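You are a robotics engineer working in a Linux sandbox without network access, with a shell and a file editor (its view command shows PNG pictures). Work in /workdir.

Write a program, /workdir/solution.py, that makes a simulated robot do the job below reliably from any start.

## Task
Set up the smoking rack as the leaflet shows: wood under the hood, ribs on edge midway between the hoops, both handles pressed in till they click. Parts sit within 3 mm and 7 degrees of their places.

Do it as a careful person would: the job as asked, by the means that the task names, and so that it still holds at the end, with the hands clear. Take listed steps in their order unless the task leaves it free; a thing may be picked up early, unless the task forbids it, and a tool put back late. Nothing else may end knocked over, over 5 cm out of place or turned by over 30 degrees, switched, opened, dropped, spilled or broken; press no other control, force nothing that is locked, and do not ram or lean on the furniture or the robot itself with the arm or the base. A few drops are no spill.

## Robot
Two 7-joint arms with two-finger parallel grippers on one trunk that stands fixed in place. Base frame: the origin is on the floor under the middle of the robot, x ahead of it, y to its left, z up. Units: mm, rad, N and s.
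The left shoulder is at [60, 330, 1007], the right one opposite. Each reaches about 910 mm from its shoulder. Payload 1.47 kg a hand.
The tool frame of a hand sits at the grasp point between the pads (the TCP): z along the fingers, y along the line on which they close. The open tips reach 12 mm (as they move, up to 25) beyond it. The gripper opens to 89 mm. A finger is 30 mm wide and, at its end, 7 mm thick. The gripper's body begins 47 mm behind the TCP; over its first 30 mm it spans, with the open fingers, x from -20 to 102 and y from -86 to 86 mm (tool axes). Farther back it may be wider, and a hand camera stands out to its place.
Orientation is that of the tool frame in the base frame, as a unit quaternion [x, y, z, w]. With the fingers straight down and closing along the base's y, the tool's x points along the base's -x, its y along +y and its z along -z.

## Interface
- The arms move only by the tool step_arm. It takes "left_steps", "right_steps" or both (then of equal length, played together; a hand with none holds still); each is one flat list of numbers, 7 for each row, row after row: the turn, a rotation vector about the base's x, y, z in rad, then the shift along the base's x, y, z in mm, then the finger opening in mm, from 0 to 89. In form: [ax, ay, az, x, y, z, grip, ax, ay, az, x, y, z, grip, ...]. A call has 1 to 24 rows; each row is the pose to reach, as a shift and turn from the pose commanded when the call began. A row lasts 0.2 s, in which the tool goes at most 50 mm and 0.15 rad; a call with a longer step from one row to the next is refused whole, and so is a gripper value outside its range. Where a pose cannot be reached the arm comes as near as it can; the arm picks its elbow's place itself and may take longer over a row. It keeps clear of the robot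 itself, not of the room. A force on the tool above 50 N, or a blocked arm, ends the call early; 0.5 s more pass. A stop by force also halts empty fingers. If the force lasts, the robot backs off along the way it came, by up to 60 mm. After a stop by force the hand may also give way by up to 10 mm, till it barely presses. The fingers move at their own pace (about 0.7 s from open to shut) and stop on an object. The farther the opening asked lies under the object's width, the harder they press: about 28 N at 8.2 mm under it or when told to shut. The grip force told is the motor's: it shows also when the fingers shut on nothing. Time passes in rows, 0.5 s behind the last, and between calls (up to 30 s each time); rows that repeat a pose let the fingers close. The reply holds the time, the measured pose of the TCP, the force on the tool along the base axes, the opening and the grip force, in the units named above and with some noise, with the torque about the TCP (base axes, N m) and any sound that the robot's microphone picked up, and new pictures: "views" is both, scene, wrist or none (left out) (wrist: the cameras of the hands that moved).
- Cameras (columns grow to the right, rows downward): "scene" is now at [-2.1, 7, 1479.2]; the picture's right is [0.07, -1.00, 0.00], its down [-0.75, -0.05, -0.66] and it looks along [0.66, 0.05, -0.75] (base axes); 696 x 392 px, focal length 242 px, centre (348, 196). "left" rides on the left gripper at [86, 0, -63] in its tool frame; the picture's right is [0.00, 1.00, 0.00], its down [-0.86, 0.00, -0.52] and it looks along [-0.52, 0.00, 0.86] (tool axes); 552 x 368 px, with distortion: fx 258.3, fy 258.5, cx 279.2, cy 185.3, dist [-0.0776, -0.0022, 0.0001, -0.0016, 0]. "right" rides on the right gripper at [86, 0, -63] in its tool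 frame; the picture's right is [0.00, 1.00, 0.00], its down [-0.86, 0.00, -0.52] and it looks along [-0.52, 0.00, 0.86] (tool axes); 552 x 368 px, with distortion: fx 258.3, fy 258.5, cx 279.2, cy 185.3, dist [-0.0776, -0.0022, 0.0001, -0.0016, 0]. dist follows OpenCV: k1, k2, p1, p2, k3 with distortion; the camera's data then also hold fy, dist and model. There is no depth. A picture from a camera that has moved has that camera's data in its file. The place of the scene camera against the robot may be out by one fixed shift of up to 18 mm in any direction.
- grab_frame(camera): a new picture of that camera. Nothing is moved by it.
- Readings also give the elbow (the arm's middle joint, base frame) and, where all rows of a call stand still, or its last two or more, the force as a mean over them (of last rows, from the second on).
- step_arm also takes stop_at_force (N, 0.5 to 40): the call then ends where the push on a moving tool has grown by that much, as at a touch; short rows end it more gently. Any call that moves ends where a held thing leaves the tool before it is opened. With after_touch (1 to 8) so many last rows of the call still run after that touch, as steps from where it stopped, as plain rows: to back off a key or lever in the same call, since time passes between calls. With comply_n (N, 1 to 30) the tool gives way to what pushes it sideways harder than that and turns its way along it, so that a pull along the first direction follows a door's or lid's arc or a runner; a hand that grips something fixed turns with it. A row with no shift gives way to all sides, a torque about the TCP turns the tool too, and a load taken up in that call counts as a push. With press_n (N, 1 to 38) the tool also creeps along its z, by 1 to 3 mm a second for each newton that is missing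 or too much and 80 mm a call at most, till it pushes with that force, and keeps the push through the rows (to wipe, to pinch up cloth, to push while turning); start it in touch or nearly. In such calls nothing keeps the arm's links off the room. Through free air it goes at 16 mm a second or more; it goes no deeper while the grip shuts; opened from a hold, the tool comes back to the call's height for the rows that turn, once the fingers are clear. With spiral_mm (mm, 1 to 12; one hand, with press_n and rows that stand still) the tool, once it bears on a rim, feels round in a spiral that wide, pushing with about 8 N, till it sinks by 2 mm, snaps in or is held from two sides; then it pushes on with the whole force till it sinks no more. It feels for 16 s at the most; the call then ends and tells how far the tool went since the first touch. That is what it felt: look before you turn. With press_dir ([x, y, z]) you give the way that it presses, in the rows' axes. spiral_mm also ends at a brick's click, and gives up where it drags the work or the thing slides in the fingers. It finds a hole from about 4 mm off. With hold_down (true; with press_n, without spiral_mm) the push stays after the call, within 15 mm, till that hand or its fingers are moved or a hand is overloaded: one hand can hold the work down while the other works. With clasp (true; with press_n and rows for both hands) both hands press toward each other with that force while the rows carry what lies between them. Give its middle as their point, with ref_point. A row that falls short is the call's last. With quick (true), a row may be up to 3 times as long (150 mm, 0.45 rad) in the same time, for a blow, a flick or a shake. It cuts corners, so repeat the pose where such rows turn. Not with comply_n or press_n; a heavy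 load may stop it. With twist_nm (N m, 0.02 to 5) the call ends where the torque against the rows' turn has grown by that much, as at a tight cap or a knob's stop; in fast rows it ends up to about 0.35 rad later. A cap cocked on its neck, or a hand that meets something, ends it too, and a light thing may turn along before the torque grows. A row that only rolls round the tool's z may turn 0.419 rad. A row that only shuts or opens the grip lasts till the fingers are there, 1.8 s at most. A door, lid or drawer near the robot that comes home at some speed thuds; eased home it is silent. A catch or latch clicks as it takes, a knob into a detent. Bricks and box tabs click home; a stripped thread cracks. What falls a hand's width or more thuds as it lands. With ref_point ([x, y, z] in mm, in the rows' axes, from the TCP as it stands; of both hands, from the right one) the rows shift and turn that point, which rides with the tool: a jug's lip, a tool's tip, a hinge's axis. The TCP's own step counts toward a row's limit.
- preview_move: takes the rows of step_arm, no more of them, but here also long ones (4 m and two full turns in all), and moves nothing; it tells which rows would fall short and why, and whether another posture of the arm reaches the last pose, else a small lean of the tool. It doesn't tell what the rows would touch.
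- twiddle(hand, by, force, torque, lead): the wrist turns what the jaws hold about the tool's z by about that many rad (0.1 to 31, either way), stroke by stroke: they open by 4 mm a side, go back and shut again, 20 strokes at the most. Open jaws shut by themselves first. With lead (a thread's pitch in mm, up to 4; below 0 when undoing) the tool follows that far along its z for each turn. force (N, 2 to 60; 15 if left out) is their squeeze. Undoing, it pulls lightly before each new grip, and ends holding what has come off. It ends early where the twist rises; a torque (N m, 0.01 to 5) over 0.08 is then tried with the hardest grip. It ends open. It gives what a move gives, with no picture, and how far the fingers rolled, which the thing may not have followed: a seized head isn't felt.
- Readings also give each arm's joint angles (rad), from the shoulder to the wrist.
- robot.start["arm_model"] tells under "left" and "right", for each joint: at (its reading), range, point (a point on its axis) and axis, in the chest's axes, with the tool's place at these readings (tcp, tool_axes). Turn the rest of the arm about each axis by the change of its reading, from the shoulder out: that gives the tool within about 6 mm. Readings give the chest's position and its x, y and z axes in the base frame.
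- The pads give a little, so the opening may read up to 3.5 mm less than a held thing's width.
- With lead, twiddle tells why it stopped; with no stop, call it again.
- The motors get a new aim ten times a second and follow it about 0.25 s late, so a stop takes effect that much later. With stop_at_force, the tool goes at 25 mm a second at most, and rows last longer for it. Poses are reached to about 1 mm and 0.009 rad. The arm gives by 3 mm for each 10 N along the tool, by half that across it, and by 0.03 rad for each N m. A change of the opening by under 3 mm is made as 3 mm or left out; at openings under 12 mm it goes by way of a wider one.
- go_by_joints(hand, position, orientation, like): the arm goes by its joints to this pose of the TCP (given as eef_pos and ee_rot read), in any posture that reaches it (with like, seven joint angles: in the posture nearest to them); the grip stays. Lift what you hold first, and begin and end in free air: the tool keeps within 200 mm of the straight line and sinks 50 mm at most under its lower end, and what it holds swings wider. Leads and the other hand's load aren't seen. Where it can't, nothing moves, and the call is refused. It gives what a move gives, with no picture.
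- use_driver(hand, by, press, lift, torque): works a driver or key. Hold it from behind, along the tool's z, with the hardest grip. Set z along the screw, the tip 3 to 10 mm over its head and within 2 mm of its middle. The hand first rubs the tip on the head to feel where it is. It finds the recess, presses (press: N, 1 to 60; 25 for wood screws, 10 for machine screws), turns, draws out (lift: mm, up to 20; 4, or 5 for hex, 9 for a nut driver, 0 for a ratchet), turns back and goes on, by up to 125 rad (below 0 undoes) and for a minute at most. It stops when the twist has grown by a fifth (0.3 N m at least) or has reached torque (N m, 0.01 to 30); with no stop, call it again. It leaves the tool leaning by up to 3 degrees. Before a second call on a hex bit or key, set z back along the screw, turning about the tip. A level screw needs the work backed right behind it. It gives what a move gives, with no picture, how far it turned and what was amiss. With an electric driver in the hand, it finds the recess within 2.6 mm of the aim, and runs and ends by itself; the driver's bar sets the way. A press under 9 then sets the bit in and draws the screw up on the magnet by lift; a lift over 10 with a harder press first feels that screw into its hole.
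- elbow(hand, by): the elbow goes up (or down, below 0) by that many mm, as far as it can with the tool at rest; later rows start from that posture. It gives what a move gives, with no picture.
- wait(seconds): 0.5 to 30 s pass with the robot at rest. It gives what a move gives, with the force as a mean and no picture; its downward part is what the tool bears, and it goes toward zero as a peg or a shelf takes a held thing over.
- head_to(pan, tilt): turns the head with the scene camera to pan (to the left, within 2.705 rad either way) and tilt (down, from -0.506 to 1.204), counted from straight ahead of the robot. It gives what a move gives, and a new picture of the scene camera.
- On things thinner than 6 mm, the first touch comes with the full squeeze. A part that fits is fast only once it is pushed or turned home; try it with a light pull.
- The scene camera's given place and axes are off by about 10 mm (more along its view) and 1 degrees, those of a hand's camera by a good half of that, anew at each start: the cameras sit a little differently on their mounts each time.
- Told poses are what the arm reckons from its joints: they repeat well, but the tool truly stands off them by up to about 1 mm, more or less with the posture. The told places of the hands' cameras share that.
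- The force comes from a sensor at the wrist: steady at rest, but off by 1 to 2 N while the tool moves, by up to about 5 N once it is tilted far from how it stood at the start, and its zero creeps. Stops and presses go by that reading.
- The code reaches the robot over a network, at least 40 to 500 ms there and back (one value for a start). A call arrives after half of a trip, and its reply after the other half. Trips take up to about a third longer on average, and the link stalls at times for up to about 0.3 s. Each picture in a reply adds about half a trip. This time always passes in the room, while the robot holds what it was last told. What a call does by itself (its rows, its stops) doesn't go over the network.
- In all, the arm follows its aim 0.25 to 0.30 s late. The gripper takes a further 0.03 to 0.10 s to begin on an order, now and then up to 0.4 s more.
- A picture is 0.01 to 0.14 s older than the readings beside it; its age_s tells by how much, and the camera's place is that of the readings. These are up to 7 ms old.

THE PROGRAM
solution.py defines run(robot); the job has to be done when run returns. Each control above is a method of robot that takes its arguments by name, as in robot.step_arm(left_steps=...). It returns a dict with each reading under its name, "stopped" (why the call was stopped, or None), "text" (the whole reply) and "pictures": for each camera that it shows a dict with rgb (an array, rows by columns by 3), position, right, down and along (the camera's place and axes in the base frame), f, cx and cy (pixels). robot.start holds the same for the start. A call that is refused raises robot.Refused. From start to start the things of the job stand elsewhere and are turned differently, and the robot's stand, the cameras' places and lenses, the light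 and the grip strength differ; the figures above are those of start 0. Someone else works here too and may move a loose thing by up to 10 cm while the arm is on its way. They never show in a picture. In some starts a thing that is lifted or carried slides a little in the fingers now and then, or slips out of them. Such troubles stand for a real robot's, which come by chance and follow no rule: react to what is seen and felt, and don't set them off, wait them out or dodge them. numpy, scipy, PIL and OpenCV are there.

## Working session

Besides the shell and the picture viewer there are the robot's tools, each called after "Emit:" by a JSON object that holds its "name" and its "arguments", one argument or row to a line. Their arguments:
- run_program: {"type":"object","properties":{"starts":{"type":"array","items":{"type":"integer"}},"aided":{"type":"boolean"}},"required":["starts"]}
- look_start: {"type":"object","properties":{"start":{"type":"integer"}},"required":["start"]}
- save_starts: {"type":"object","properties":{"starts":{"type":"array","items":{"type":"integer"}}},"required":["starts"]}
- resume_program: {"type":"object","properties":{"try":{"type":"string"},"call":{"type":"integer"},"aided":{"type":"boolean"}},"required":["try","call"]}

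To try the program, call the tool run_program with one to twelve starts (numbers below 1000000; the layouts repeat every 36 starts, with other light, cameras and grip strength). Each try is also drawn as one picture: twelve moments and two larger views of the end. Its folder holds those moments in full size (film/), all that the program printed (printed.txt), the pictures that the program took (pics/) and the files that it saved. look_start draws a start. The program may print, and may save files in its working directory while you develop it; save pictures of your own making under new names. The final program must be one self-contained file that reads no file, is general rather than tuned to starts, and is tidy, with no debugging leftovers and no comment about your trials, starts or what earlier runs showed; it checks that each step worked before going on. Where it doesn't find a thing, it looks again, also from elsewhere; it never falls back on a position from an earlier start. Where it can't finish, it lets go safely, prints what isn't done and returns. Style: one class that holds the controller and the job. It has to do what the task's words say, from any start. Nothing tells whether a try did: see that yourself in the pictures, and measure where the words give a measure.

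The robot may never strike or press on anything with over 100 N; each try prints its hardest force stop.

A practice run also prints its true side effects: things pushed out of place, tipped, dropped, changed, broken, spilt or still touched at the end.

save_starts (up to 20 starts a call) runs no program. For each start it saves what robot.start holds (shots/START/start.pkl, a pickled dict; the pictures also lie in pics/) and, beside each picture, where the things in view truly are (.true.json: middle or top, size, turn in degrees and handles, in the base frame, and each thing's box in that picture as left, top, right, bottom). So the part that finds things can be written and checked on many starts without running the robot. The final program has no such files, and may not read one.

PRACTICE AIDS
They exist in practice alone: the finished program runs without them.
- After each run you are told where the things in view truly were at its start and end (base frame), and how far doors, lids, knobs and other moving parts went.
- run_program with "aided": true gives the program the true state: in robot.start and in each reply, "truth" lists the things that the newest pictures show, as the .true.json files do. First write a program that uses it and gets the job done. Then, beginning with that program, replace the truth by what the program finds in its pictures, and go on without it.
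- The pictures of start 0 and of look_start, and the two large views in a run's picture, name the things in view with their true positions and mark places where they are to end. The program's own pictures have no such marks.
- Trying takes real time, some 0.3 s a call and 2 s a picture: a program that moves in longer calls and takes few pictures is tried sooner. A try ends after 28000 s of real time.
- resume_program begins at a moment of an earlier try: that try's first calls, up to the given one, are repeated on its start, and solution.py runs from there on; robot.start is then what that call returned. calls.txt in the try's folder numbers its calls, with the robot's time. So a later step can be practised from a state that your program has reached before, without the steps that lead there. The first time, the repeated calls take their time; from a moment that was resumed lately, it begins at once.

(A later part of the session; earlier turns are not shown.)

View /workdir/m1.png

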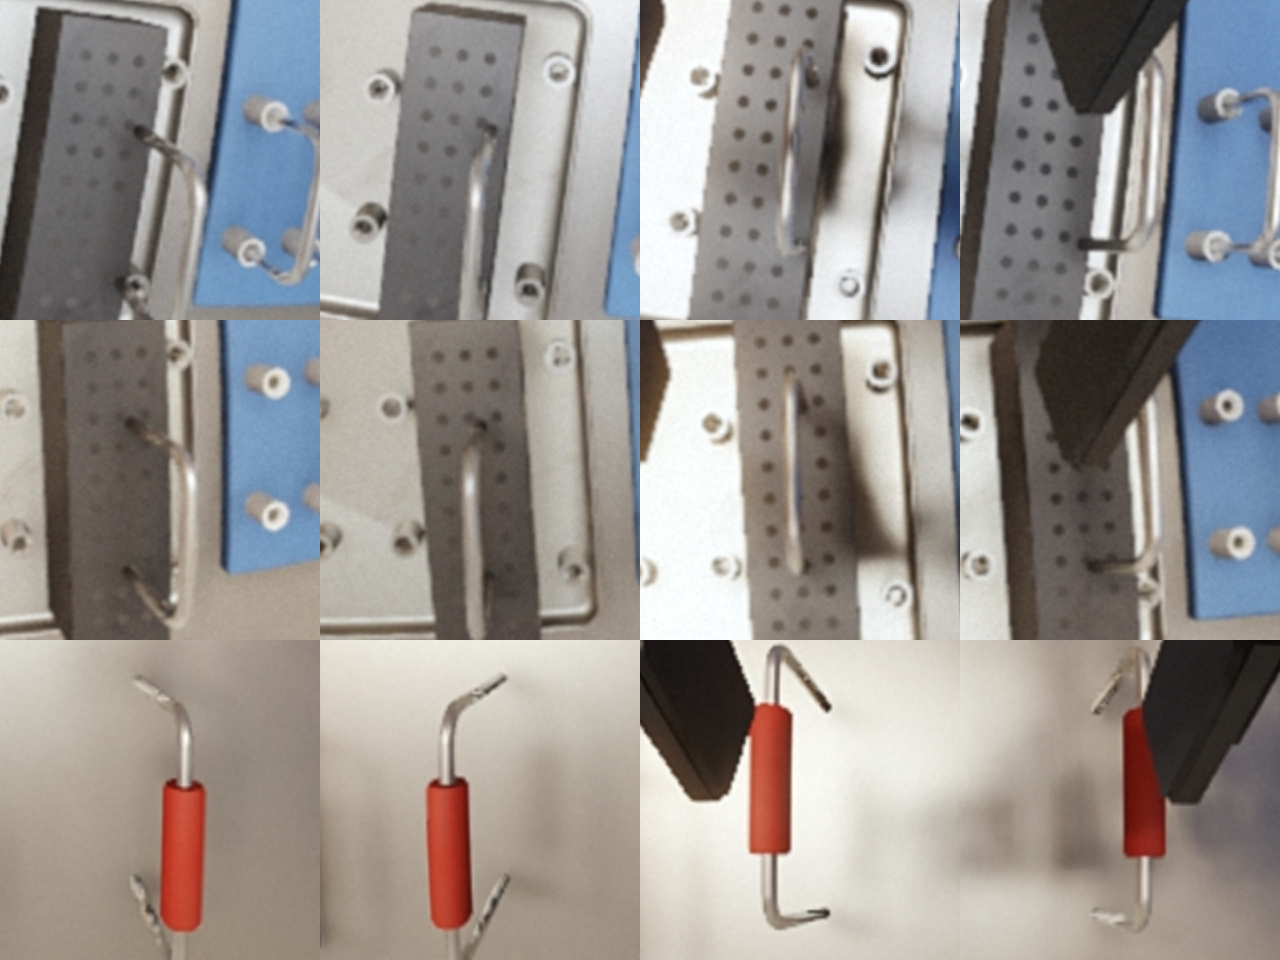

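```bash
cd /workdir && ls && md5sum solution.py solution_final.py solution_fallback.py && cat mk.sh && ls -la src && wc -l src/*
```

```text
__pycache__
base.py
clean.py
crop.py
data
dv.py
dw.py
e1.py
e10.py
e11.py
e12.py
e13.py
e14.py
e15.py
e2.py
e3.py
e4.py
e5.py
e6.py
e7.py
e8.py
e9.py
ed.py
endcheck.py
ex1.py
ex2.py
ex3.py
ex4.py
ex5.py
ex6.py
exp_sq.py
geo.py
he.py
keep.sh
kin.py
layouts.pkl
lib.py
m1.png
m2.png
mc.py
mk.sh
mont.py
mounts
o1
o2
pics
pix.py
rep.py
runs
seq.py
shots
show.py
solution.py
solution_fallback.py
solution_final.py
src
src_v1
src_v2
src_v3
src_v4
src_v5
src_v6
src_v7
start0
t1.py
t10.py
t11.py
t12.py
t13.py
t14.py
t15.py
t16.py
t17.py
t18.py
t19.py
t2.py
t20.py
t21.py
t22.py
t23.py
t24.py
t25.py
t26.py
t27.py
t28.py
t29.py
t3.py
t30.py
t31.py
t4.py
t40.py
t41.py
t42.py
t43.py
t44.py
t45.py
t46.py
t47.py
t5.py
t6.py
t7.py
t8.py
t9.py
v
vis.py
wood_a.png
woodcheck.py
b748b800c2269c16e7ae96f17bfaf36b  solution.py
b748b800c2269c16e7ae96f17bfaf36b  solution_final.py
b748b800c2269c16e7ae96f17bfaf36b  solution_fallback.py
cd /workdir; cat src/a_geom.py src/a_vision.py src/a_edges.py src/b_motion.py src/c_plan.py src/d_see.py src/e_find.py src/f_track.py src/g_job.py > clean.py
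if [ "$1" = final ]; then cp clean.py solution.py; else cat clean.py src/z_dev.py > solution.py; fi
python3 -m py_compile solution.py && wc -l solution.py
total 152
drwxr-xr-x  2 agent agent  4096 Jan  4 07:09 .
drwxr-xr-x 18 agent agent  4096 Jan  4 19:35 ..
-rw-r--r--  1 agent agent  2124 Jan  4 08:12 a_edges.py
-rw-r--r--  1 agent agent 17393 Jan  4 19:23 a_geom.py
-rw-r--r--  1 agent agent  9298 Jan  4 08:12 a_vision.py
-rw-r--r--  1 agent agent  8426 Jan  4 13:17 b_motion.py
-rw-r--r--  1 agent agent 13480 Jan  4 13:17 c_plan.py
-rw-r--r--  1 agent agent 12720 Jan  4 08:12 d_see.py
-rw-r--r--  1 agent agent  7438 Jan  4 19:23 e_find.py
-rw-r--r--  1 agent agent 11678 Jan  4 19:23 f_track.py
-rw-r--r--  1 agent agent 15289 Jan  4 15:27 g_job.py
-rw-r--r--  1 agent agent  1327 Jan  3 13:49 plan_test.py
-rw-r--r--  1 agent agent  7809 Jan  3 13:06 x_aided.py
-rw-r--r--  1 agent agent  3431 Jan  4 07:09 y_exp.py
-rw-r--r--  1 agent agent  9298 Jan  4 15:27 z_dev.py
    53 src/a_edges.py
   397 src/a_geom.py
   201 src/a_vision.py
   168 src/b_motion.py
   232 src/c_plan.py
   221 src/d_see.py
   127 src/e_find.py
   220 src/f_track.py
   322 src/g_job.py
    24 src/plan_test.py
   113 src/x_aided.py
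    31 src/y_exp.py
   136 src/z_dev.py
  2245 total
```

```bash
cd /workdir && cat src/a_geom.py src/a_vision.py src/a_edges.py
```

```text
"""Sets up the smoking rack: wood, hood, hoops, ribs and handles, in the leaflet's order.

Lengths are in mm and angles in degrees. A pose is a 4 x 4 matrix. Every part has its origin
in its middle, x along its length, y across it and z up. The pan has its origin on the table,
x along its short side and y toward the wood cells, so that a seated part lies parallel to it.
"""
import contextlib
import functools
import itertools
from types import SimpleNamespace as Record

import cv2
import numpy as np
from scipy.optimize import least_squares
from scipy.spatial.transform import Rotation

TABLE = 740.0
UP, ORIGIN = np.array([0.0, 0.0, 1.0]), np.eye(4)
SIDE = {"left": 1, "right": -1}
OTHER = {"left": "right", "right": "left"}
CAMERA = (86.0, 0.0, -63.0)

PAN_FLOOR, SOCKET_TOP, LADDER_TOP, LADDER_Y = 5.0, 19.0, 16.0, 103.0
HOOP_ROWS = (62.0, 18.0, -26.0, -70.0, -114.0)
GAP_ROWS = (40.0, -4.0, -48.0, -92.0)
HANDLE_ROWS = (146.0, -146.0)
HALF_SPAN = {"hoop": 35.0, "handle": 55.0}
SOCKETS = [(s * HALF_SPAN[kind], y) for kind, rows in (("hoop", HOOP_ROWS), ("handle", HANDLE_ROWS))
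           for y in rows for s in (-1, 1)]
HOLDERS = [("hoop", y) for y in range(-115, 30, 36)] + [("handle", 71), ("handle", 115)]
BOARD_SOCKETS = [(s * HALF_SPAN[kind], y) for kind, y in HOLDERS for s in (-1, 1)]
BESIDE_BOARD = [(-90, 260), (50, 260)] + [(0, y) for y in range(-900, -500, 50)]
SHADES = np.array([0.0, 0.2, 0.45, 0.65, 0.8, 0.92, 1.0])
BONES = (-37.5, -12.5, 12.5, 37.5)

# size; solids as (middle, half size, rounding); beams by which it can be taken however it lies,
# as (middle, axis, radius if round, cost); places in the pan; spots in the pan where it can wait
# for the other hand; how deep the pads may reach below its top; radius of the round bar that it
# is held by, if any; how high it hovers over its place; its play there; the push that overcomes
# a binding fit; how far above its seat it may seem to stand.
KINDS = {
    "chunk": Record(size=(29, 29, 29), solids=[((0, 0, 0), (14.5, 14.5, 14.5), 0)], beams=[],
                    places=[(x, LADDER_Y) for x in (55.5, 18.5, -18.5, -55.5)],
                    waits=[(0, y) for y in GAP_ROWS], depths=(15, 12), bar=0,
                    hover=32, play=2.0, push=0, proud=2.8),
    "hood": Record(size=(159, 49, 37), solids=[((0, 0, 0), (79.5, 24.5, 18.5), 0)],
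                   beams=[((x, 0, 0), 0, 0, 0) for x in (-60, -42, 42, 60)],
                   places=[(0, LADDER_Y)], waits=[(0, y) for y in HOOP_ROWS[1:4]],
                   depths=(21, 16), bar=0, hover=48, play=1.2, push=0, proud=3.5),
    "hoop": Record(size=(76, 6, 50),
                   solids=[((-35, 0, 0), (0, 0, 22), 3), ((35, 0, 0), (0, 0, 22), 3),
                           ((0, 0, 22), (35, 0, 0), 3)],
                   beams=[((x, 0, z), 2, 3, 0) for x in (-35, 35) for z in (-12, -2)]
                   + [((x, 0, 22), 0, 3, 3) for x in (-20, -10, 0, 10, 20)],
                   places=[(0, y) for y in HOOP_ROWS], waits=[(0, y) for y in HOOP_ROWS],
                   depths=(19, 15, 11), bar=3, hover=36, play=1.8, push=16, proud=4),
    "rib": Record(size=(100, 24, 58), solids=[((0, 0, 0), (46, 8, 25), 4)],
                  beams=[((x, 0, 0), axis, 0, 0) for x in (-32, 32) for axis in (0, 2)]
                  + [((x, 0, 0), 0, 0, 3) for x in (-15, 15)],
                  places=[(0, y) for y in GAP_ROWS], waits=[(0, y) for y in GAP_ROWS],
                  depths=(12, 7), bar=0, hover=65, play=1.0, push=0, proud=3),
    "handle": Record(size=(117, 16, 88),
                     solids=[((-55, 0, -2), (0, 0, 38), 3.5), ((55, 0, -2), (0, 0, 38), 3.5),
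                             ((0, 0, 36), (55, 0, 0), 3.5), ((0, 0, 36), (26, 0, 0), 8)],
                     beams=[((x, 0, z), 2, 3, 0) for x in (-55, 55) for z in (-24, -8, 8)]
                     + [((x, 0, 36), 0, 8, 1) for x in (-10, 10)],
                     places=[(0, y) for y in HANDLE_ROWS], waits=[(0, y) for y in HANDLE_ROWS],
                     depths=(24,), bar=8, hover=36, play=1.8, push=10, proud=6),
}
RIB_FREEBOARD = 7.0
MEETING = (600.0, 0.0, TABLE + 215)
PROBES = np.array([(0, 0), (0, 1), (0, -1), (1, 0), (-1, 0), (0, 2), (0, -2),
                   (1, 1), (-1, -1), (1, -1), (-1, 1)])
LEVEL, LOOSE = (9, 9, 9, 0.03, 0.03, 25), (9, 9, 9, 25, 25, 25)
COLOURED, FILLED = ("chunk", "rib", "handle"), 0.25
SURE = {"pan": 0.3, "board": 0.3, "chunk": 0.38, "hood": 0.38, "hoop": 0.35, "rib": 0.33,
        "handle": 0.34}
PAN_SOLIDS = ([((0, LADDER_Y, 8), (75.5, 20, 8), 0)]
              + [((s * 87, 0, 7), (1, 157, 5), 2) for s in (-1, 1)]
              + [((0, s * 157, 7), (87, 1, 5), 2) for s in (-1, 1)]
              + [((x, y, 9), (4, 4, 7), 3) for x, y in SOCKETS])
BOARD_SOLIDS = [((x, y, 14), (4, 4, 7), 3) for x, y in BOARD_SOCKETS]


def pose(xyz=(0, 0, 0), yaw=0.0, pitch=0.0, roll=0.0):
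    """A pose from a place and turns about z, y and x."""
    T = np.eye(4)
    T[:3, :3] = Rotation.from_euler("ZYX", [yaw, pitch, roll], degrees=True).as_matrix()
    T[:3, 3] = xyz
    return T


def nudge(x):
    """A pose from a shift and a rotation vector."""
    T = np.eye(4)
    T[:3, :3] = cv2.Rodrigues(np.radians(np.asarray(x[3:6], float)))[0]
    T[:3, 3] = x[:3]
    return T


def vector(T):
    """The shift and the rotation vector of a pose."""
    return np.r_[T[:3, 3], np.degrees(Rotation.from_matrix(T[:3, :3]).as_rotvec())]


def inverse(T):
    result = np.eye(4)
    result[:3, :3] = T[:3, :3].T
    result[:3, 3] = -T[:3, :3].T @ T[:3, 3]
    return result


def apply(T, points):
    return np.asarray(points, float) @ T[:3, :3].T + T[:3, 3]


def shifted(T, by):
    result = T.copy()
    result[:3, 3] += by
    return result


def heading(T):
    return np.degrees(np.arctan2(T[1, 0], T[0, 0]))


def stiffness(spread, pivot):
    """How a thing resists shifts and turns in its own axes if it gives by spread at a pivot."""
    give = np.array([vector(inverse(pivot) @ nudge(x) @ pivot) for x in np.eye(6)]) / spread
    return give @ give.T


def tool_pose(xyz=(0, 0, 0), yaw=0.0, lean=0.0):
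    """The hand with its camera toward yaw and its fingers leaning that way from straight down."""
    return pose(xyz, yaw, -lean, 180)


def rest_pose(hand):
    return tool_pose((540, 430 * SIDE[hand], 980), lean=20)


def nearer_hand(place):
    return "left" if place[1] > 0 else "right"


def viewpoint(target, yaw, lean, height, under=20.0):
    """The tool pose at a height whose camera sees a place this far under the fingers' line."""
    T = tool_pose(yaw=yaw, lean=lean)
    eye, sight = apply(T, CAMERA), tool_pose(yaw=yaw, lean=lean - under)[:3, 2]
    return shifted(T, target - eye + sight * (TABLE + height + eye[2] - target[2]) / sight[2])


def tool_angles(T):
    return Rotation.from_matrix(T[:3, :3] * (1, -1, -1)).as_euler("ZYX", degrees=True)


def angle(T, other):
    return np.linalg.norm(vector(inverse(T) @ other)[3:])


def between(start, goal, share):
    """A tool pose part way between two others; in a wide turn the camera goes by the front."""
    if angle(start, goal) < 60:
        return start @ nudge(share * vector(inverse(start) @ goal))
    angles = (1 - share) * tool_angles(start) + share * tool_angles(goal)
    return pose((1 - share) * start[:3, 3] + share * goal[:3, 3], *(angles + (0, 0, 180)))


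@functools.cache
def symmetries(kind):
    """The turns that leave a part looking the same."""
    if kind != "chunk":
        return [pose(), pose(yaw=180)]
    tops = [pose(roll=r) for r in (0, 90, 180, 270)] + [pose(pitch=p) for p in (90, 270)]
    return [top @ pose(yaw=yaw) for top in tops for yaw in (0, 90, 180, 270)]


def upright(kind, T):
    """The same pose of a part, told so that its z points most nearly up."""
    return max((T @ turn for turn in symmetries(kind)), key=lambda S: S[2, 2] + 0.01 * S[0, 0])


def difference(kind, T, other):
    """The shift and the least angle from one pose of a part to another."""
    return apply(inverse(T), other[:3, 3]), min(angle(T, other @ turn) for turn in symmetries(kind))


def close(kind, T, other, distance, turn):
    """Whether two poses of a part agree within this distance and angle."""
    return np.linalg.norm((T - other)[:3, 3]) < distance and difference(kind, T, other)[1] < turn


def overlap(kind, T, other):
    """Whether two poses of a part are too close to belong to different parts."""
    reach = np.maximum(0.7 * np.array(KINDS[kind].size), 12)
    return ((np.abs(apply(inverse(other), T[:3, 3])) < reach).all()
            and not (KINDS[kind].bar and difference(kind, T, other)[1] > 20))


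def tilt(T):
    return np.degrees(np.arccos(np.clip(T[2, 2], -1, 1)))


def half_height(part):
    return np.abs(part.pose[2, :3]) @ KINDS[part.kind].size / 2


@contextlib.contextmanager
def supposing(parts, T):
    """Pretends for a while that these parts are at another pose, or nowhere."""
    real = [part.pose for part in parts]
    for part in parts:
        part.pose = T
    yield
    for part, own in zip(parts, real):
        part.pose = own


def seat(kind, spot):
    """The pose in the pan of a part that stands on the floor at this spot."""
    return pose((*spot, PAN_FLOOR + KINDS[kind].size[2] / 2))


def goals(kind, spot):
    return [seat(kind, spot) @ turn for turn in symmetries(kind) if tilt(turn) < 1]


def stands_in(fixture, T):
    """Whether a part stands in the pan, or in the board's holders."""
    return (np.abs(apply(inverse(fixture), T[:3, 3])[:2]) < (80, 155)).all()


def on_table(T):
    return 400 < T[0, 3] < 980 and abs(T[1, 3]) < 750 and TABLE - 2 < T[2, 3] < TABLE + 110


def finger_length(opening):
    """How far the finger tips reach beyond the TCP."""
    return np.sqrt(55 ** 2 - (opening / 2 - 9) ** 2) - 30


def knuckle(opening):
    """The outer line, as y and z in the tool frame, of the link that carries a finger."""
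    return np.linspace((opening / 2 + 14, finger_length(opening) - 42),
                       (50 + 0.39 * opening, -33 - 0.37 * opening), 9)


@functools.cache
def hand_points(opening):
    """Points on the hand's surface in the tool frame."""
    def grid(xs, ys, zs):
        return np.array(list(itertools.product(xs, ys, zs)), float)

    y, tip, flare = opening / 2, finger_length(opening), knuckle(opening)
    finger = np.vstack([grid((-12, -6, 0, 6, 12), (y, y + 3.5, y + 7), [tip]),
                        grid((-15, 15), (y, y + 7), tip - np.arange(3, 42, 6)),
                        grid((-9, 0, 9), [y + 13], tip - np.arange(8, 42, 6))])
    link = np.array([(x, *yz) for x in (-13, 0, 13) for yz in [*flare, flare[-1] - (0, 15)]])
    body = np.vstack([grid((-24, -12, 0, 12, 24), np.linspace(-52, 52, 14), [-47]),
                      grid((-30, 30), np.linspace(-52, 52, 8), (-65, -90, -120, -150)),
                      grid((-55, -40), np.linspace(-28, 28, 8), (-75, -95, -115)),
                      grid((40, 55, 70, 85, 102), np.linspace(-20, 20, 6), (-56, -80))])
    mirror = np.array([1, -1, 1])
    return np.vstack([finger, finger * mirror, link, link * mirror, body])


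def placed_solids(T, solids):
    """Rounded boxes in the base frame, as (base-to-box pose, half size, rounding)."""
    to_own = inverse(T)
    return [(shifted(to_own, np.negative(middle)), np.array(half, float), r)
            for middle, half, r in solids]


def skeleton(kind, T):
    """Points throughout the cores of a part's solids, and the height of its lowest spot."""
    grid = np.array(list(itertools.product(np.linspace(-1, 1, 7), repeat=3)))
    cores = [(apply(T, np.unique(middle + grid * half, axis=0)), r)
             for middle, half, r in KINDS[kind].solids]
    return np.vstack([core for core, _ in cores]), min(core[:, 2].min() - r for core, r in cores)


def clearance(points, solids):
    """The least distance of points from rounded boxes; below zero inside one."""
    least = np.inf
    middle = points.mean(0)
    spread = np.linalg.norm(points - middle, axis=1).max()
    for to_box, half, r in solids:
        if np.linalg.norm(apply(to_box, middle)) - np.linalg.norm(half) - r - spread < 45:
            d = np.abs(apply(to_box, points)) - half
            outside = np.linalg.norm(np.maximum(d, 0), axis=1)
            least = min(least, (outside + np.minimum(d.max(1), 0)).min() - r)
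    return least


def stretch(hand, tool):
    """How far the wrist is from the shoulder at this tool pose; the arm is straight at 649."""
    along = tool[:3, 2]
    flange = tool[:3, 3] - 247 * along - (60, 330 * SIDE[hand], 1007)
    axial = flange @ along
    return np.hypot(axial, np.linalg.norm(flange - axial * along) - 76)


def strain(hand, tool):
    """A cost for how awkward a tool pose is; infinite beyond the arm's means."""
    yaw = abs(heading(tool))
    if yaw > 115 or tool[2, 2] > -0.55 or tool[2, 0] < -0.15:
        return np.inf
    far = max(stretch(hand, tool), stretch(hand, shifted(tool, 40 * UP)))
    return max(0, far - 585) / 10 + max(0, far - 620) / 4 + (yaw / 80) ** 2 if far < 636 else np.inf


def grasp_on(beam, width, top, lean, depth, cost, gap=0.0):
    """A grasp across a beam: a pose in the part's frame with x along it and z toward the hand.

    The part's surface lies top above the beam's middle; the finger tips reach depth below that.
    Held so, it has to be let go from gap above its place.
    """
    sag = 12 * np.sin(np.radians(abs(lean))) + 3 * (1 - np.cos(np.radians(lean)))
    tip = beam @ tool_pose((lean / 5, 0, top - depth + sag), lean=lean)
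    return Record(tool=tip @ pose((0, 0, -finger_length(width))), beam=beam,
                  width=width, depth=depth, cost=cost, gap=gap)


def grasps(kind):
    """The ways to hold an upright part from above, by which it can be put in its place."""
    spec, found = KINDS[kind], []
    rolls = (0, -12, 12, -24, 24, -36, 36) if spec.bar else (0,)
    offsets = (0, 5) if kind == "chunk" else (0, -14, 14)
    for lean, roll, depth, offset in itertools.product(
            (8, 18, 28, 38, 48), rolls, spec.depths, offsets):
        cost = (abs(lean - 18) / 12 + abs(roll) / 8 + 12 * abs(offset) / spec.size[0]
                + (spec.depths[0] - depth) / 3 + 15 * (depth < 10))
        beam = pose((offset, 0, spec.size[2] / 2 - spec.bar), roll=roll)
        gap = depth - RIB_FREEBOARD if kind == "rib" else 0
        found.append(grasp_on(beam, spec.size[1], spec.bar, lean, depth, cost, gap))
    return found


def odd_grasps(kind, toward):
    """The ways to hold a part by any of its beams, from about this direction in its frame."""
    size, found = KINDS[kind].size, []
    for (middle, axis, radius, cost), sign in itertools.product(KINDS[kind].beams, (1, -1)):
        x = sign * np.eye(3)[axis]
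        z = toward - x * (toward @ x)
        if np.linalg.norm(z) < 0.5:
            continue
        z = unit(z if radius else z * np.eye(3)[np.abs(z).argmax()])
        beam = pose(middle)
        beam[:3, :3] = np.c_[x, np.cross(z, x), z]
        width = 2 * radius or np.abs(beam[:3, 1]) @ size
        top = radius or np.abs(z) @ size / 2 - z @ middle
        if width < 70 and top < 35:
            found += [grasp_on(beam @ pose(roll=roll), width, top, lean, min(top, 12) + bite,
                               cost + abs(lean) / 15 + abs(roll) / 8 + 12 / bite)
                      for roll in ((0, -12, 12, -24, 24) if radius else (0,))
                      for lean in (-20, 0, 10, 20, 30, 42, 52) for bite in (14, 9, 5, 2.2)]
    return found


def room(T, grasp, spare, solids, floor=TABLE + 5):
    """The hand's clearance on its way in to a grasp of a part at T, with spare mm of opening."""
    points = apply(grasp.tool, hand_points(grasp.width + spare))
    points = apply(T, np.vstack([points + grasp.beam[:3, 2] * d for d in (0, 8, 18, 30)]))
    return clearance(points, solids) if points[:, 2].min() > floor else -np.inf


def release(grasp):
    """How far the fingers open to let go of a part in the pan."""
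    return max(14, grasp.width + 6)


def room_to_let_go(kind, T, grasp, solids):
    """The hand's clearance as it leaves a part at T; it has followed a wire a little way down."""
    rise = -2.5 if KINDS[kind].bar else grasp.gap
    return room(shifted(T, rise * UP), grasp, release(grasp) - grasp.width, solids)


def can_meet(kind, one, other, margin):
    """Whether two hands can come to and leave these grasps of a part, clear of each other."""
    def clear(moving, still):
        points = np.vstack([apply(moving.tool, hand_points(moving.width + 12) - back * UP)
                            for back in (0, 12, 30)])
        return (clearance(points, placed_solids(np.eye(4), KINDS[kind].solids)) > margin - 4
                and clearance(points, arm_solids(still.tool, still.width)) > margin)

    return one.tool[:3, 2] @ other.tool[:3, 2] < 0.5 and clear(other, one) and clear(one, other)


def tumbles(kind):
    """Poses in which a fallen part may lie: on the table, against things or on top of them."""
    for pitch, roll in itertools.product(range(-40, 41, 20), np.arange(0, 181, 22.5)):
        slanted = pose(pitch=pitch, roll=roll)
        height = TABLE + 6 - skeleton(kind, slanted)[1]
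        steady = abs(pitch) < 30 and abs(roll - 90) < 30 or pitch == roll == 0
        for lift in (0, 25, 50) if steady else (0,):
            for yaw in range(0, 360, 6):
                yield pose((0, 0, height + lift), yaw) @ slanted


def unit(vectors):
    return vectors / (np.linalg.norm(vectors, axis=-1, keepdims=True) + 1e-9)


def best(fits):
    return max(fits, key=lambda fit: fit.score)


def merit(fit):
    return fit.good * fit.score * fit.seen ** 0.3


def line(start, end, step=4.0):
    """Points along a line, each followed by the line's direction."""
    way = np.subtract(end, start, dtype=float)
    count = max(1, round(np.linalg.norm(way) / step))
    shares = (np.arange(count)[:, None] + 0.5) / count
    return np.c_[start + way * shares, np.tile(unit(way), (count, 1))]


def ring(middle, radius, count, first=0.0, span=2 * np.pi, squash=1.0):
    """Points round a level circle or ellipse, each followed by its direction there."""
    angles = first + span * (np.arange(count) + 0.5) / count
    cos, sin, zero = np.cos(angles), np.sin(angles), np.zeros(count)
    return np.c_[middle + radius * np.c_[cos, squash * sin, zero],
                 unit(np.c_[-sin, squash * cos, zero])]


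def edges(curves, eye, cue=0, radius=0.0):
    """Rows of point, normal and cue for curves seen from eye, or for both flanks of round bars.

    The normal stands across the curve and the line of sight. The cue is 1 where the thing's
    own colour ends along the normal, -1 where it begins, and 0 for any kind of edge.
    """
    curve = np.vstack(curves)
    normals = unit(np.cross(curve[:, 3:], eye - curve[:, :3]))
    return np.vstack([np.c_[curve[:, :3] + radius * n, n, np.full(len(n), cue)]
                      for n in ([normals, -normals] if radius else [normals])])


def outline(corners, eye, cue, step=3.5):
    """The outline of the convex body with these corners."""
    look = unit(corners.mean(0) - eye)
    across = unit(np.cross(look, np.eye(3)[np.abs(look).argmin()]))
    rays = corners - eye
    flat = (rays @ np.c_[across, np.cross(look, across)]
            / (rays @ look)[:, None] * (rays @ look).mean())
    order = cv2.convexHull(flat.astype(np.float32), returnPoints=False)[:, 0]
    order = np.r_[order, order[0]]
    lengths = np.r_[0, np.cumsum(np.linalg.norm(np.diff(flat[order], axis=0), axis=1))]
    at = np.interp(np.arange(step / 2, lengths[-1], step), lengths, np.arange(len(order)))
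    first, ways = corners[order[at.astype(int)]], np.diff(corners[order], axis=0)[at.astype(int)]
    rows = edges([np.c_[first + ways * (at % 1)[:, None], ways]], eye, cue)
    rows[:, 3:6] *= np.sign(((rows[:, :3] - corners.mean(0)) * rows[:, 3:6]).sum(1))[:, None]
    return rows


def creases(size, eye):
    """The edges of a box between two faces that are both in view."""
    half, curves = np.array(size) / 2, [np.zeros((0, 6))]
    for axis, s, t in itertools.product(range(3), (-1, 1), (-1, 1)):
        along, a, b = np.roll(np.eye(3), -axis, axis=0) * [[1], [s], [t]]
        middle = (a + b) * half
        if (unit(eye - middle) @ np.c_[a, b]).min() > 0.15:
            curves.append(line(middle - along * (half - 2), middle + along * (half - 2)))
    return edges(curves, eye)


def mirrored(points):
    """Points of one octant with their mirror images in the others."""
    return np.vstack([np.multiply(points, signs) for signs in itertools.product((-1, 1), repeat=3)])


def socket_edges(spots, eye, foot, top, radius, bore=None):
    """The rims, flanks and feet of upright sockets."""
    curves = []
    for x, y in spots:
        curves += [ring((x, y, top), r, n) for r, n in ((radius, 18), (bore, 8)) if r]
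        toward = np.arctan2(eye[1] - y, eye[0] - x)
        if np.hypot(eye[0] - x, eye[1] - y) > 0.25 * eye[2]:
            curves.append(ring((x, y, foot), radius, 6, toward - 1.2, 2.4))
            for angle in (toward - 1.5, toward + 1.5):
                spot = (x + radius * np.cos(angle), y + radius * np.sin(angle))
                curves.append(line((*spot, foot), (*spot, top - 4), 5))
    return edges(curves, eye)


def pan_edges(eye):
    curves = []
    for s in (-1, 1):
        curves += [line((s * 87.4, -140, 13), (s * 87.4, 140, 13), 7),
                   line((-70, s * 157.2, 13), (70, s * 157.2, 13), 7)]
        for wall in (-1.4, 1.4):
            y = LADDER_Y + s * 18.5 + wall
            curves.append(line((-72, y, LADDER_TOP), (72, y, LADDER_TOP), 6))
    for x, wall in itertools.product(np.arange(-74, 75, 37), (-1.4, 1.4)):
        curves.append(line((x + wall, LADDER_Y - 14, LADDER_TOP),
                           (x + wall, LADDER_Y + 14, LADDER_TOP), 5))
    return np.vstack([edges(curves, eye),
                      socket_edges(SOCKETS, eye, PAN_FLOOR, SOCKET_TOP, 7.4, 4.75)])


def pixels(view, points):
    """Where points in the camera's frame lie in its picture."""
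    depth = np.maximum(points[..., 2], 1e-3)
    x, y = points[..., 0] / depth, points[..., 1] / depth
    k1, k2, p1, p2, k3 = view.dist
    r = np.minimum(x * x + y * y, 3.3)
    gain = 1 + r * (k1 + r * (k2 + r * k3))
    bent = np.stack([x * gain + 2 * p1 * x * y + p2 * (r + 2 * x * x),
                     y * gain + p1 * (r + 2 * y * y) + 2 * p2 * x * y], -1)
    return (bent * view.focal + view.centre).astype(np.float32)


def sample(image, where):
    return cv2.remap(image, where, None, cv2.INTER_LINEAR)


def in_picture(view, where, border=4):
    return ((where > border) & (where < np.array(view.lab.shape[1::-1]) - 1 - border)).all(-1)


def hidden(points, eye, solids):
    """Which points lie behind or inside one of the boxes, seen from eye."""
    to_box = np.array([solid[0][:3] for solid in solids]).swapaxes(0, 1)
    size = np.array([half + r for _, half, r in solids]).T[..., None]
    origin = (to_box @ np.r_[eye, 1])[..., None]
    slowness = 1 / (to_box[..., :3] @ (points - eye).T + 1e-9)
    middle, half = -origin * slowness, size * np.abs(slowness)
    enter, leave = (middle - half).max(0), (middle + half).min(0)
    return ((enter < leave) & (enter < 0.995) & (leave > 0)).any(0)


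def hand_solids(tool, opening):
    """The hand, as boxes that hide things from a camera."""
    y, tip = opening / 2, finger_length(opening)
    finger = [((0, y + 4, tip - 21), (15.5, 4, 22)), ((0, y + 11, tip - 28), (10, 3.5, 21))]
    finger += [((0, out - 9, back - 9), (14, 10, 10)) for out, back in knuckle(opening)[::2]]
    boxes = [(np.multiply(middle, (1, s, 1)), half, 0) for middle, half in finger for s in (-1, 1)]
    return placed_solids(tool, boxes + [((0, 0, -115), (34, 54, 66), 0)])


def arm_solids(tool, opening):
    """The hand with its camera and wrist, as the other hand meets it."""
    return hand_solids(tool, opening) + placed_solids(
        tool, [((68, 0, -72), (35, 22, 18), 0), ((-42, 0, -95), (14, 29, 22), 0),
               ((0, 0, -250), (15, 15, 60), 40)])


def direction_field(image, faint):
    """Edge directions as double angles, of length one where an edge is well above faint."""
    gx, gy = (np.atleast_3d(cv2.Scharr(image, -1, *order)) / 32 for order in ((1, 0), (0, 1)))
    xx, yy, xy = (gx * gx).sum(2), (gy * gy).sum(2), (gx * gy).sum(2)
    return np.dstack([xx - yy, 2 * xy]) / (xx + yy + faint ** 2)[..., None]


def chroma(rgb):
    """Red over green and green over blue, as logarithms, which shadows hardly change."""
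    return -np.diff(np.log(rgb + 0.05), axis=-1)


def double_angle(normals):
    x, y = unit(normals).T
    return np.c_[x * x - y * y, 2 * x * y]


def correlate(field, cells, normals):
    """How well edges at these offsets, with these normals, agree with a field at each spot."""
    cells = np.round(cells).astype(int)
    low = np.minimum(cells.min(0), 0)
    kernel = np.zeros((*(np.maximum(cells.max(0), 0) - low + 1)[::-1], 2), np.float32)
    kernel[tuple((cells - low).T[::-1])] = double_angle(normals)
    return sum(cv2.filter2D(field[..., i], -1, kernel[..., i], anchor=(-low).tolist(),
                            borderType=cv2.BORDER_CONSTANT) for i in (0, 1))


def find_edges(view, colour, where, normals, cues, reach):
    """For each expected edge: how far along its normal the nearest real one is, and how clear."""
    steps = np.arange(-reach - 1, reach + 1.01, 0.5, dtype=np.float32)
    normals = normals.astype(np.float32)
    probes = where[:, None] + normals[:, None] * steps[:, None]
    aside = (normals[:, ::-1] * np.float32([-1, 1]))[:, None]

    profile = sum(sample(view.lab, probes + k * aside) for k in (-1, 0, 1)) / 3
    strength = np.linalg.norm(profile[:, 2:] - profile[:, :-2], axis=2) / view.grain
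    if cues.any():
        inward = 1.5 * normals[:, None] * cues[:, None, None].astype(np.float32)
        fall = sample(colour, probes[:, 1:-1] - inward) - sample(colour, probes[:, 1:-1] + inward)
        trust = np.where(cues[:, None] == 0, 1, np.clip((fall - 0.08) / 0.25, 0, 1))[:, 1:-1]
    else:
        trust = np.ones_like(strength[:, 1:-1])
    before, here, after = strength[:, :-2], strength[:, 1:-1], strength[:, 2:]
    merit = trust * ((here >= after) & (here > before)) * np.minimum(here, 4 + 0.2 * here)
    merit = merit * np.exp(-0.5 * (steps[2:-2] / (0.6 * reach)) ** 2)
    peak = (np.arange(len(where)), merit.argmax(1))
    a, b, c = before[peak], here[peak], after[peak]
    offset = (steps[2:-2][peak[1]]
              + np.clip(0.25 * (a - c) / np.minimum(a - 2 * b + c, -1e-6), -0.25, 0.25))
    return offset, np.clip((b - 0.7) / 2.3, 0, 1) * (merit[peak] > 0) * trust[peak]


def board_edges(eye):
    return socket_edges(BOARD_SOCKETS, eye, 10, 24, 7.4, 4.9)


def chunk_edges(eye):
    corners = mirrored([np.roll((14.5, 13.5, 13.5), i) for i in range(3)])
    return np.vstack([outline(corners, eye, 1, 3), creases((28.4,) * 3, eye)])


def hood_edges(eye):
    rows = [outline(mirrored([(79.5, 24.5, 18.5)]), eye, 0, 4), creases((159, 49, 37), eye)]
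    if eye[2] > 40:
        rows.append(edges([ring((x, y, 18.5), 2.75, 6, x) for x in range(-63, 64, 14)
                           for y in (-12, 0, 12)], eye))
    return np.vstack(rows)


def rib_edges(eye):
    corners = mirrored(np.vstack([ring((37.5, 0, z), r, 5, -0.2, 2.0, 0.92)[:, :3]
                                  for z, r in ((24, 12.3), (27, 11), (28.5, 9))]))
    rows = [outline(corners, eye, 1, 4)]
    if eye[2] > 50:
        bones = edges([ring((x, 0, 29), 7, 12, squash=0.55) for x in BONES], eye, -1)
        inward = np.repeat([(x, 0, 29) for x in BONES], 12, axis=0) - bones[:, :3]
        bones[:, 3:6] *= -np.sign((inward * bones[:, 3:6]).sum(1))[:, None]
        rows.append(bones)
    return np.vstack(rows)


def wire(half_span, foot, top, bend, gap):
    """The middle line of a wire arch, less a gap in the middle of its bar."""
    corner = ring((half_span - bend, top - bend, 0), bend, 5, 0, np.pi / 2)[:, [0, 2, 1, 3, 5, 4]]
    half = np.vstack([line((half_span, 0, foot), (half_span, 0, top - bend), 3), corner,
                      line((gap, 0, top), (half_span - bend, 0, top), 3)])
    return [half, half * (-1, 1, 1, -1, 1, 1)]


def hoop_edges(eye):
    return edges(wire(35, -24, 22, 11, 0), eye, radius=2.9)


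def handle_edges(eye):
    disc = ring((0, 0, 0), 1, 16)[:, [2, 0, 1]]
    sleeve = np.vstack([disc * r + (s * x, 0, 36)
                        for x, r in ((27.5, 8), (29, 6.8)) for s in (-1, 1)])
    return np.vstack([outline(sleeve, eye, 1, 2),
                      edges(wire(55, -43, 36, 12, 32), eye, radius=2.9)])


EDGES = {"pan": pan_edges, "board": board_edges, "chunk": chunk_edges, "hood": hood_edges,
         "hoop": hoop_edges, "rib": rib_edges, "handle": handle_edges}
```

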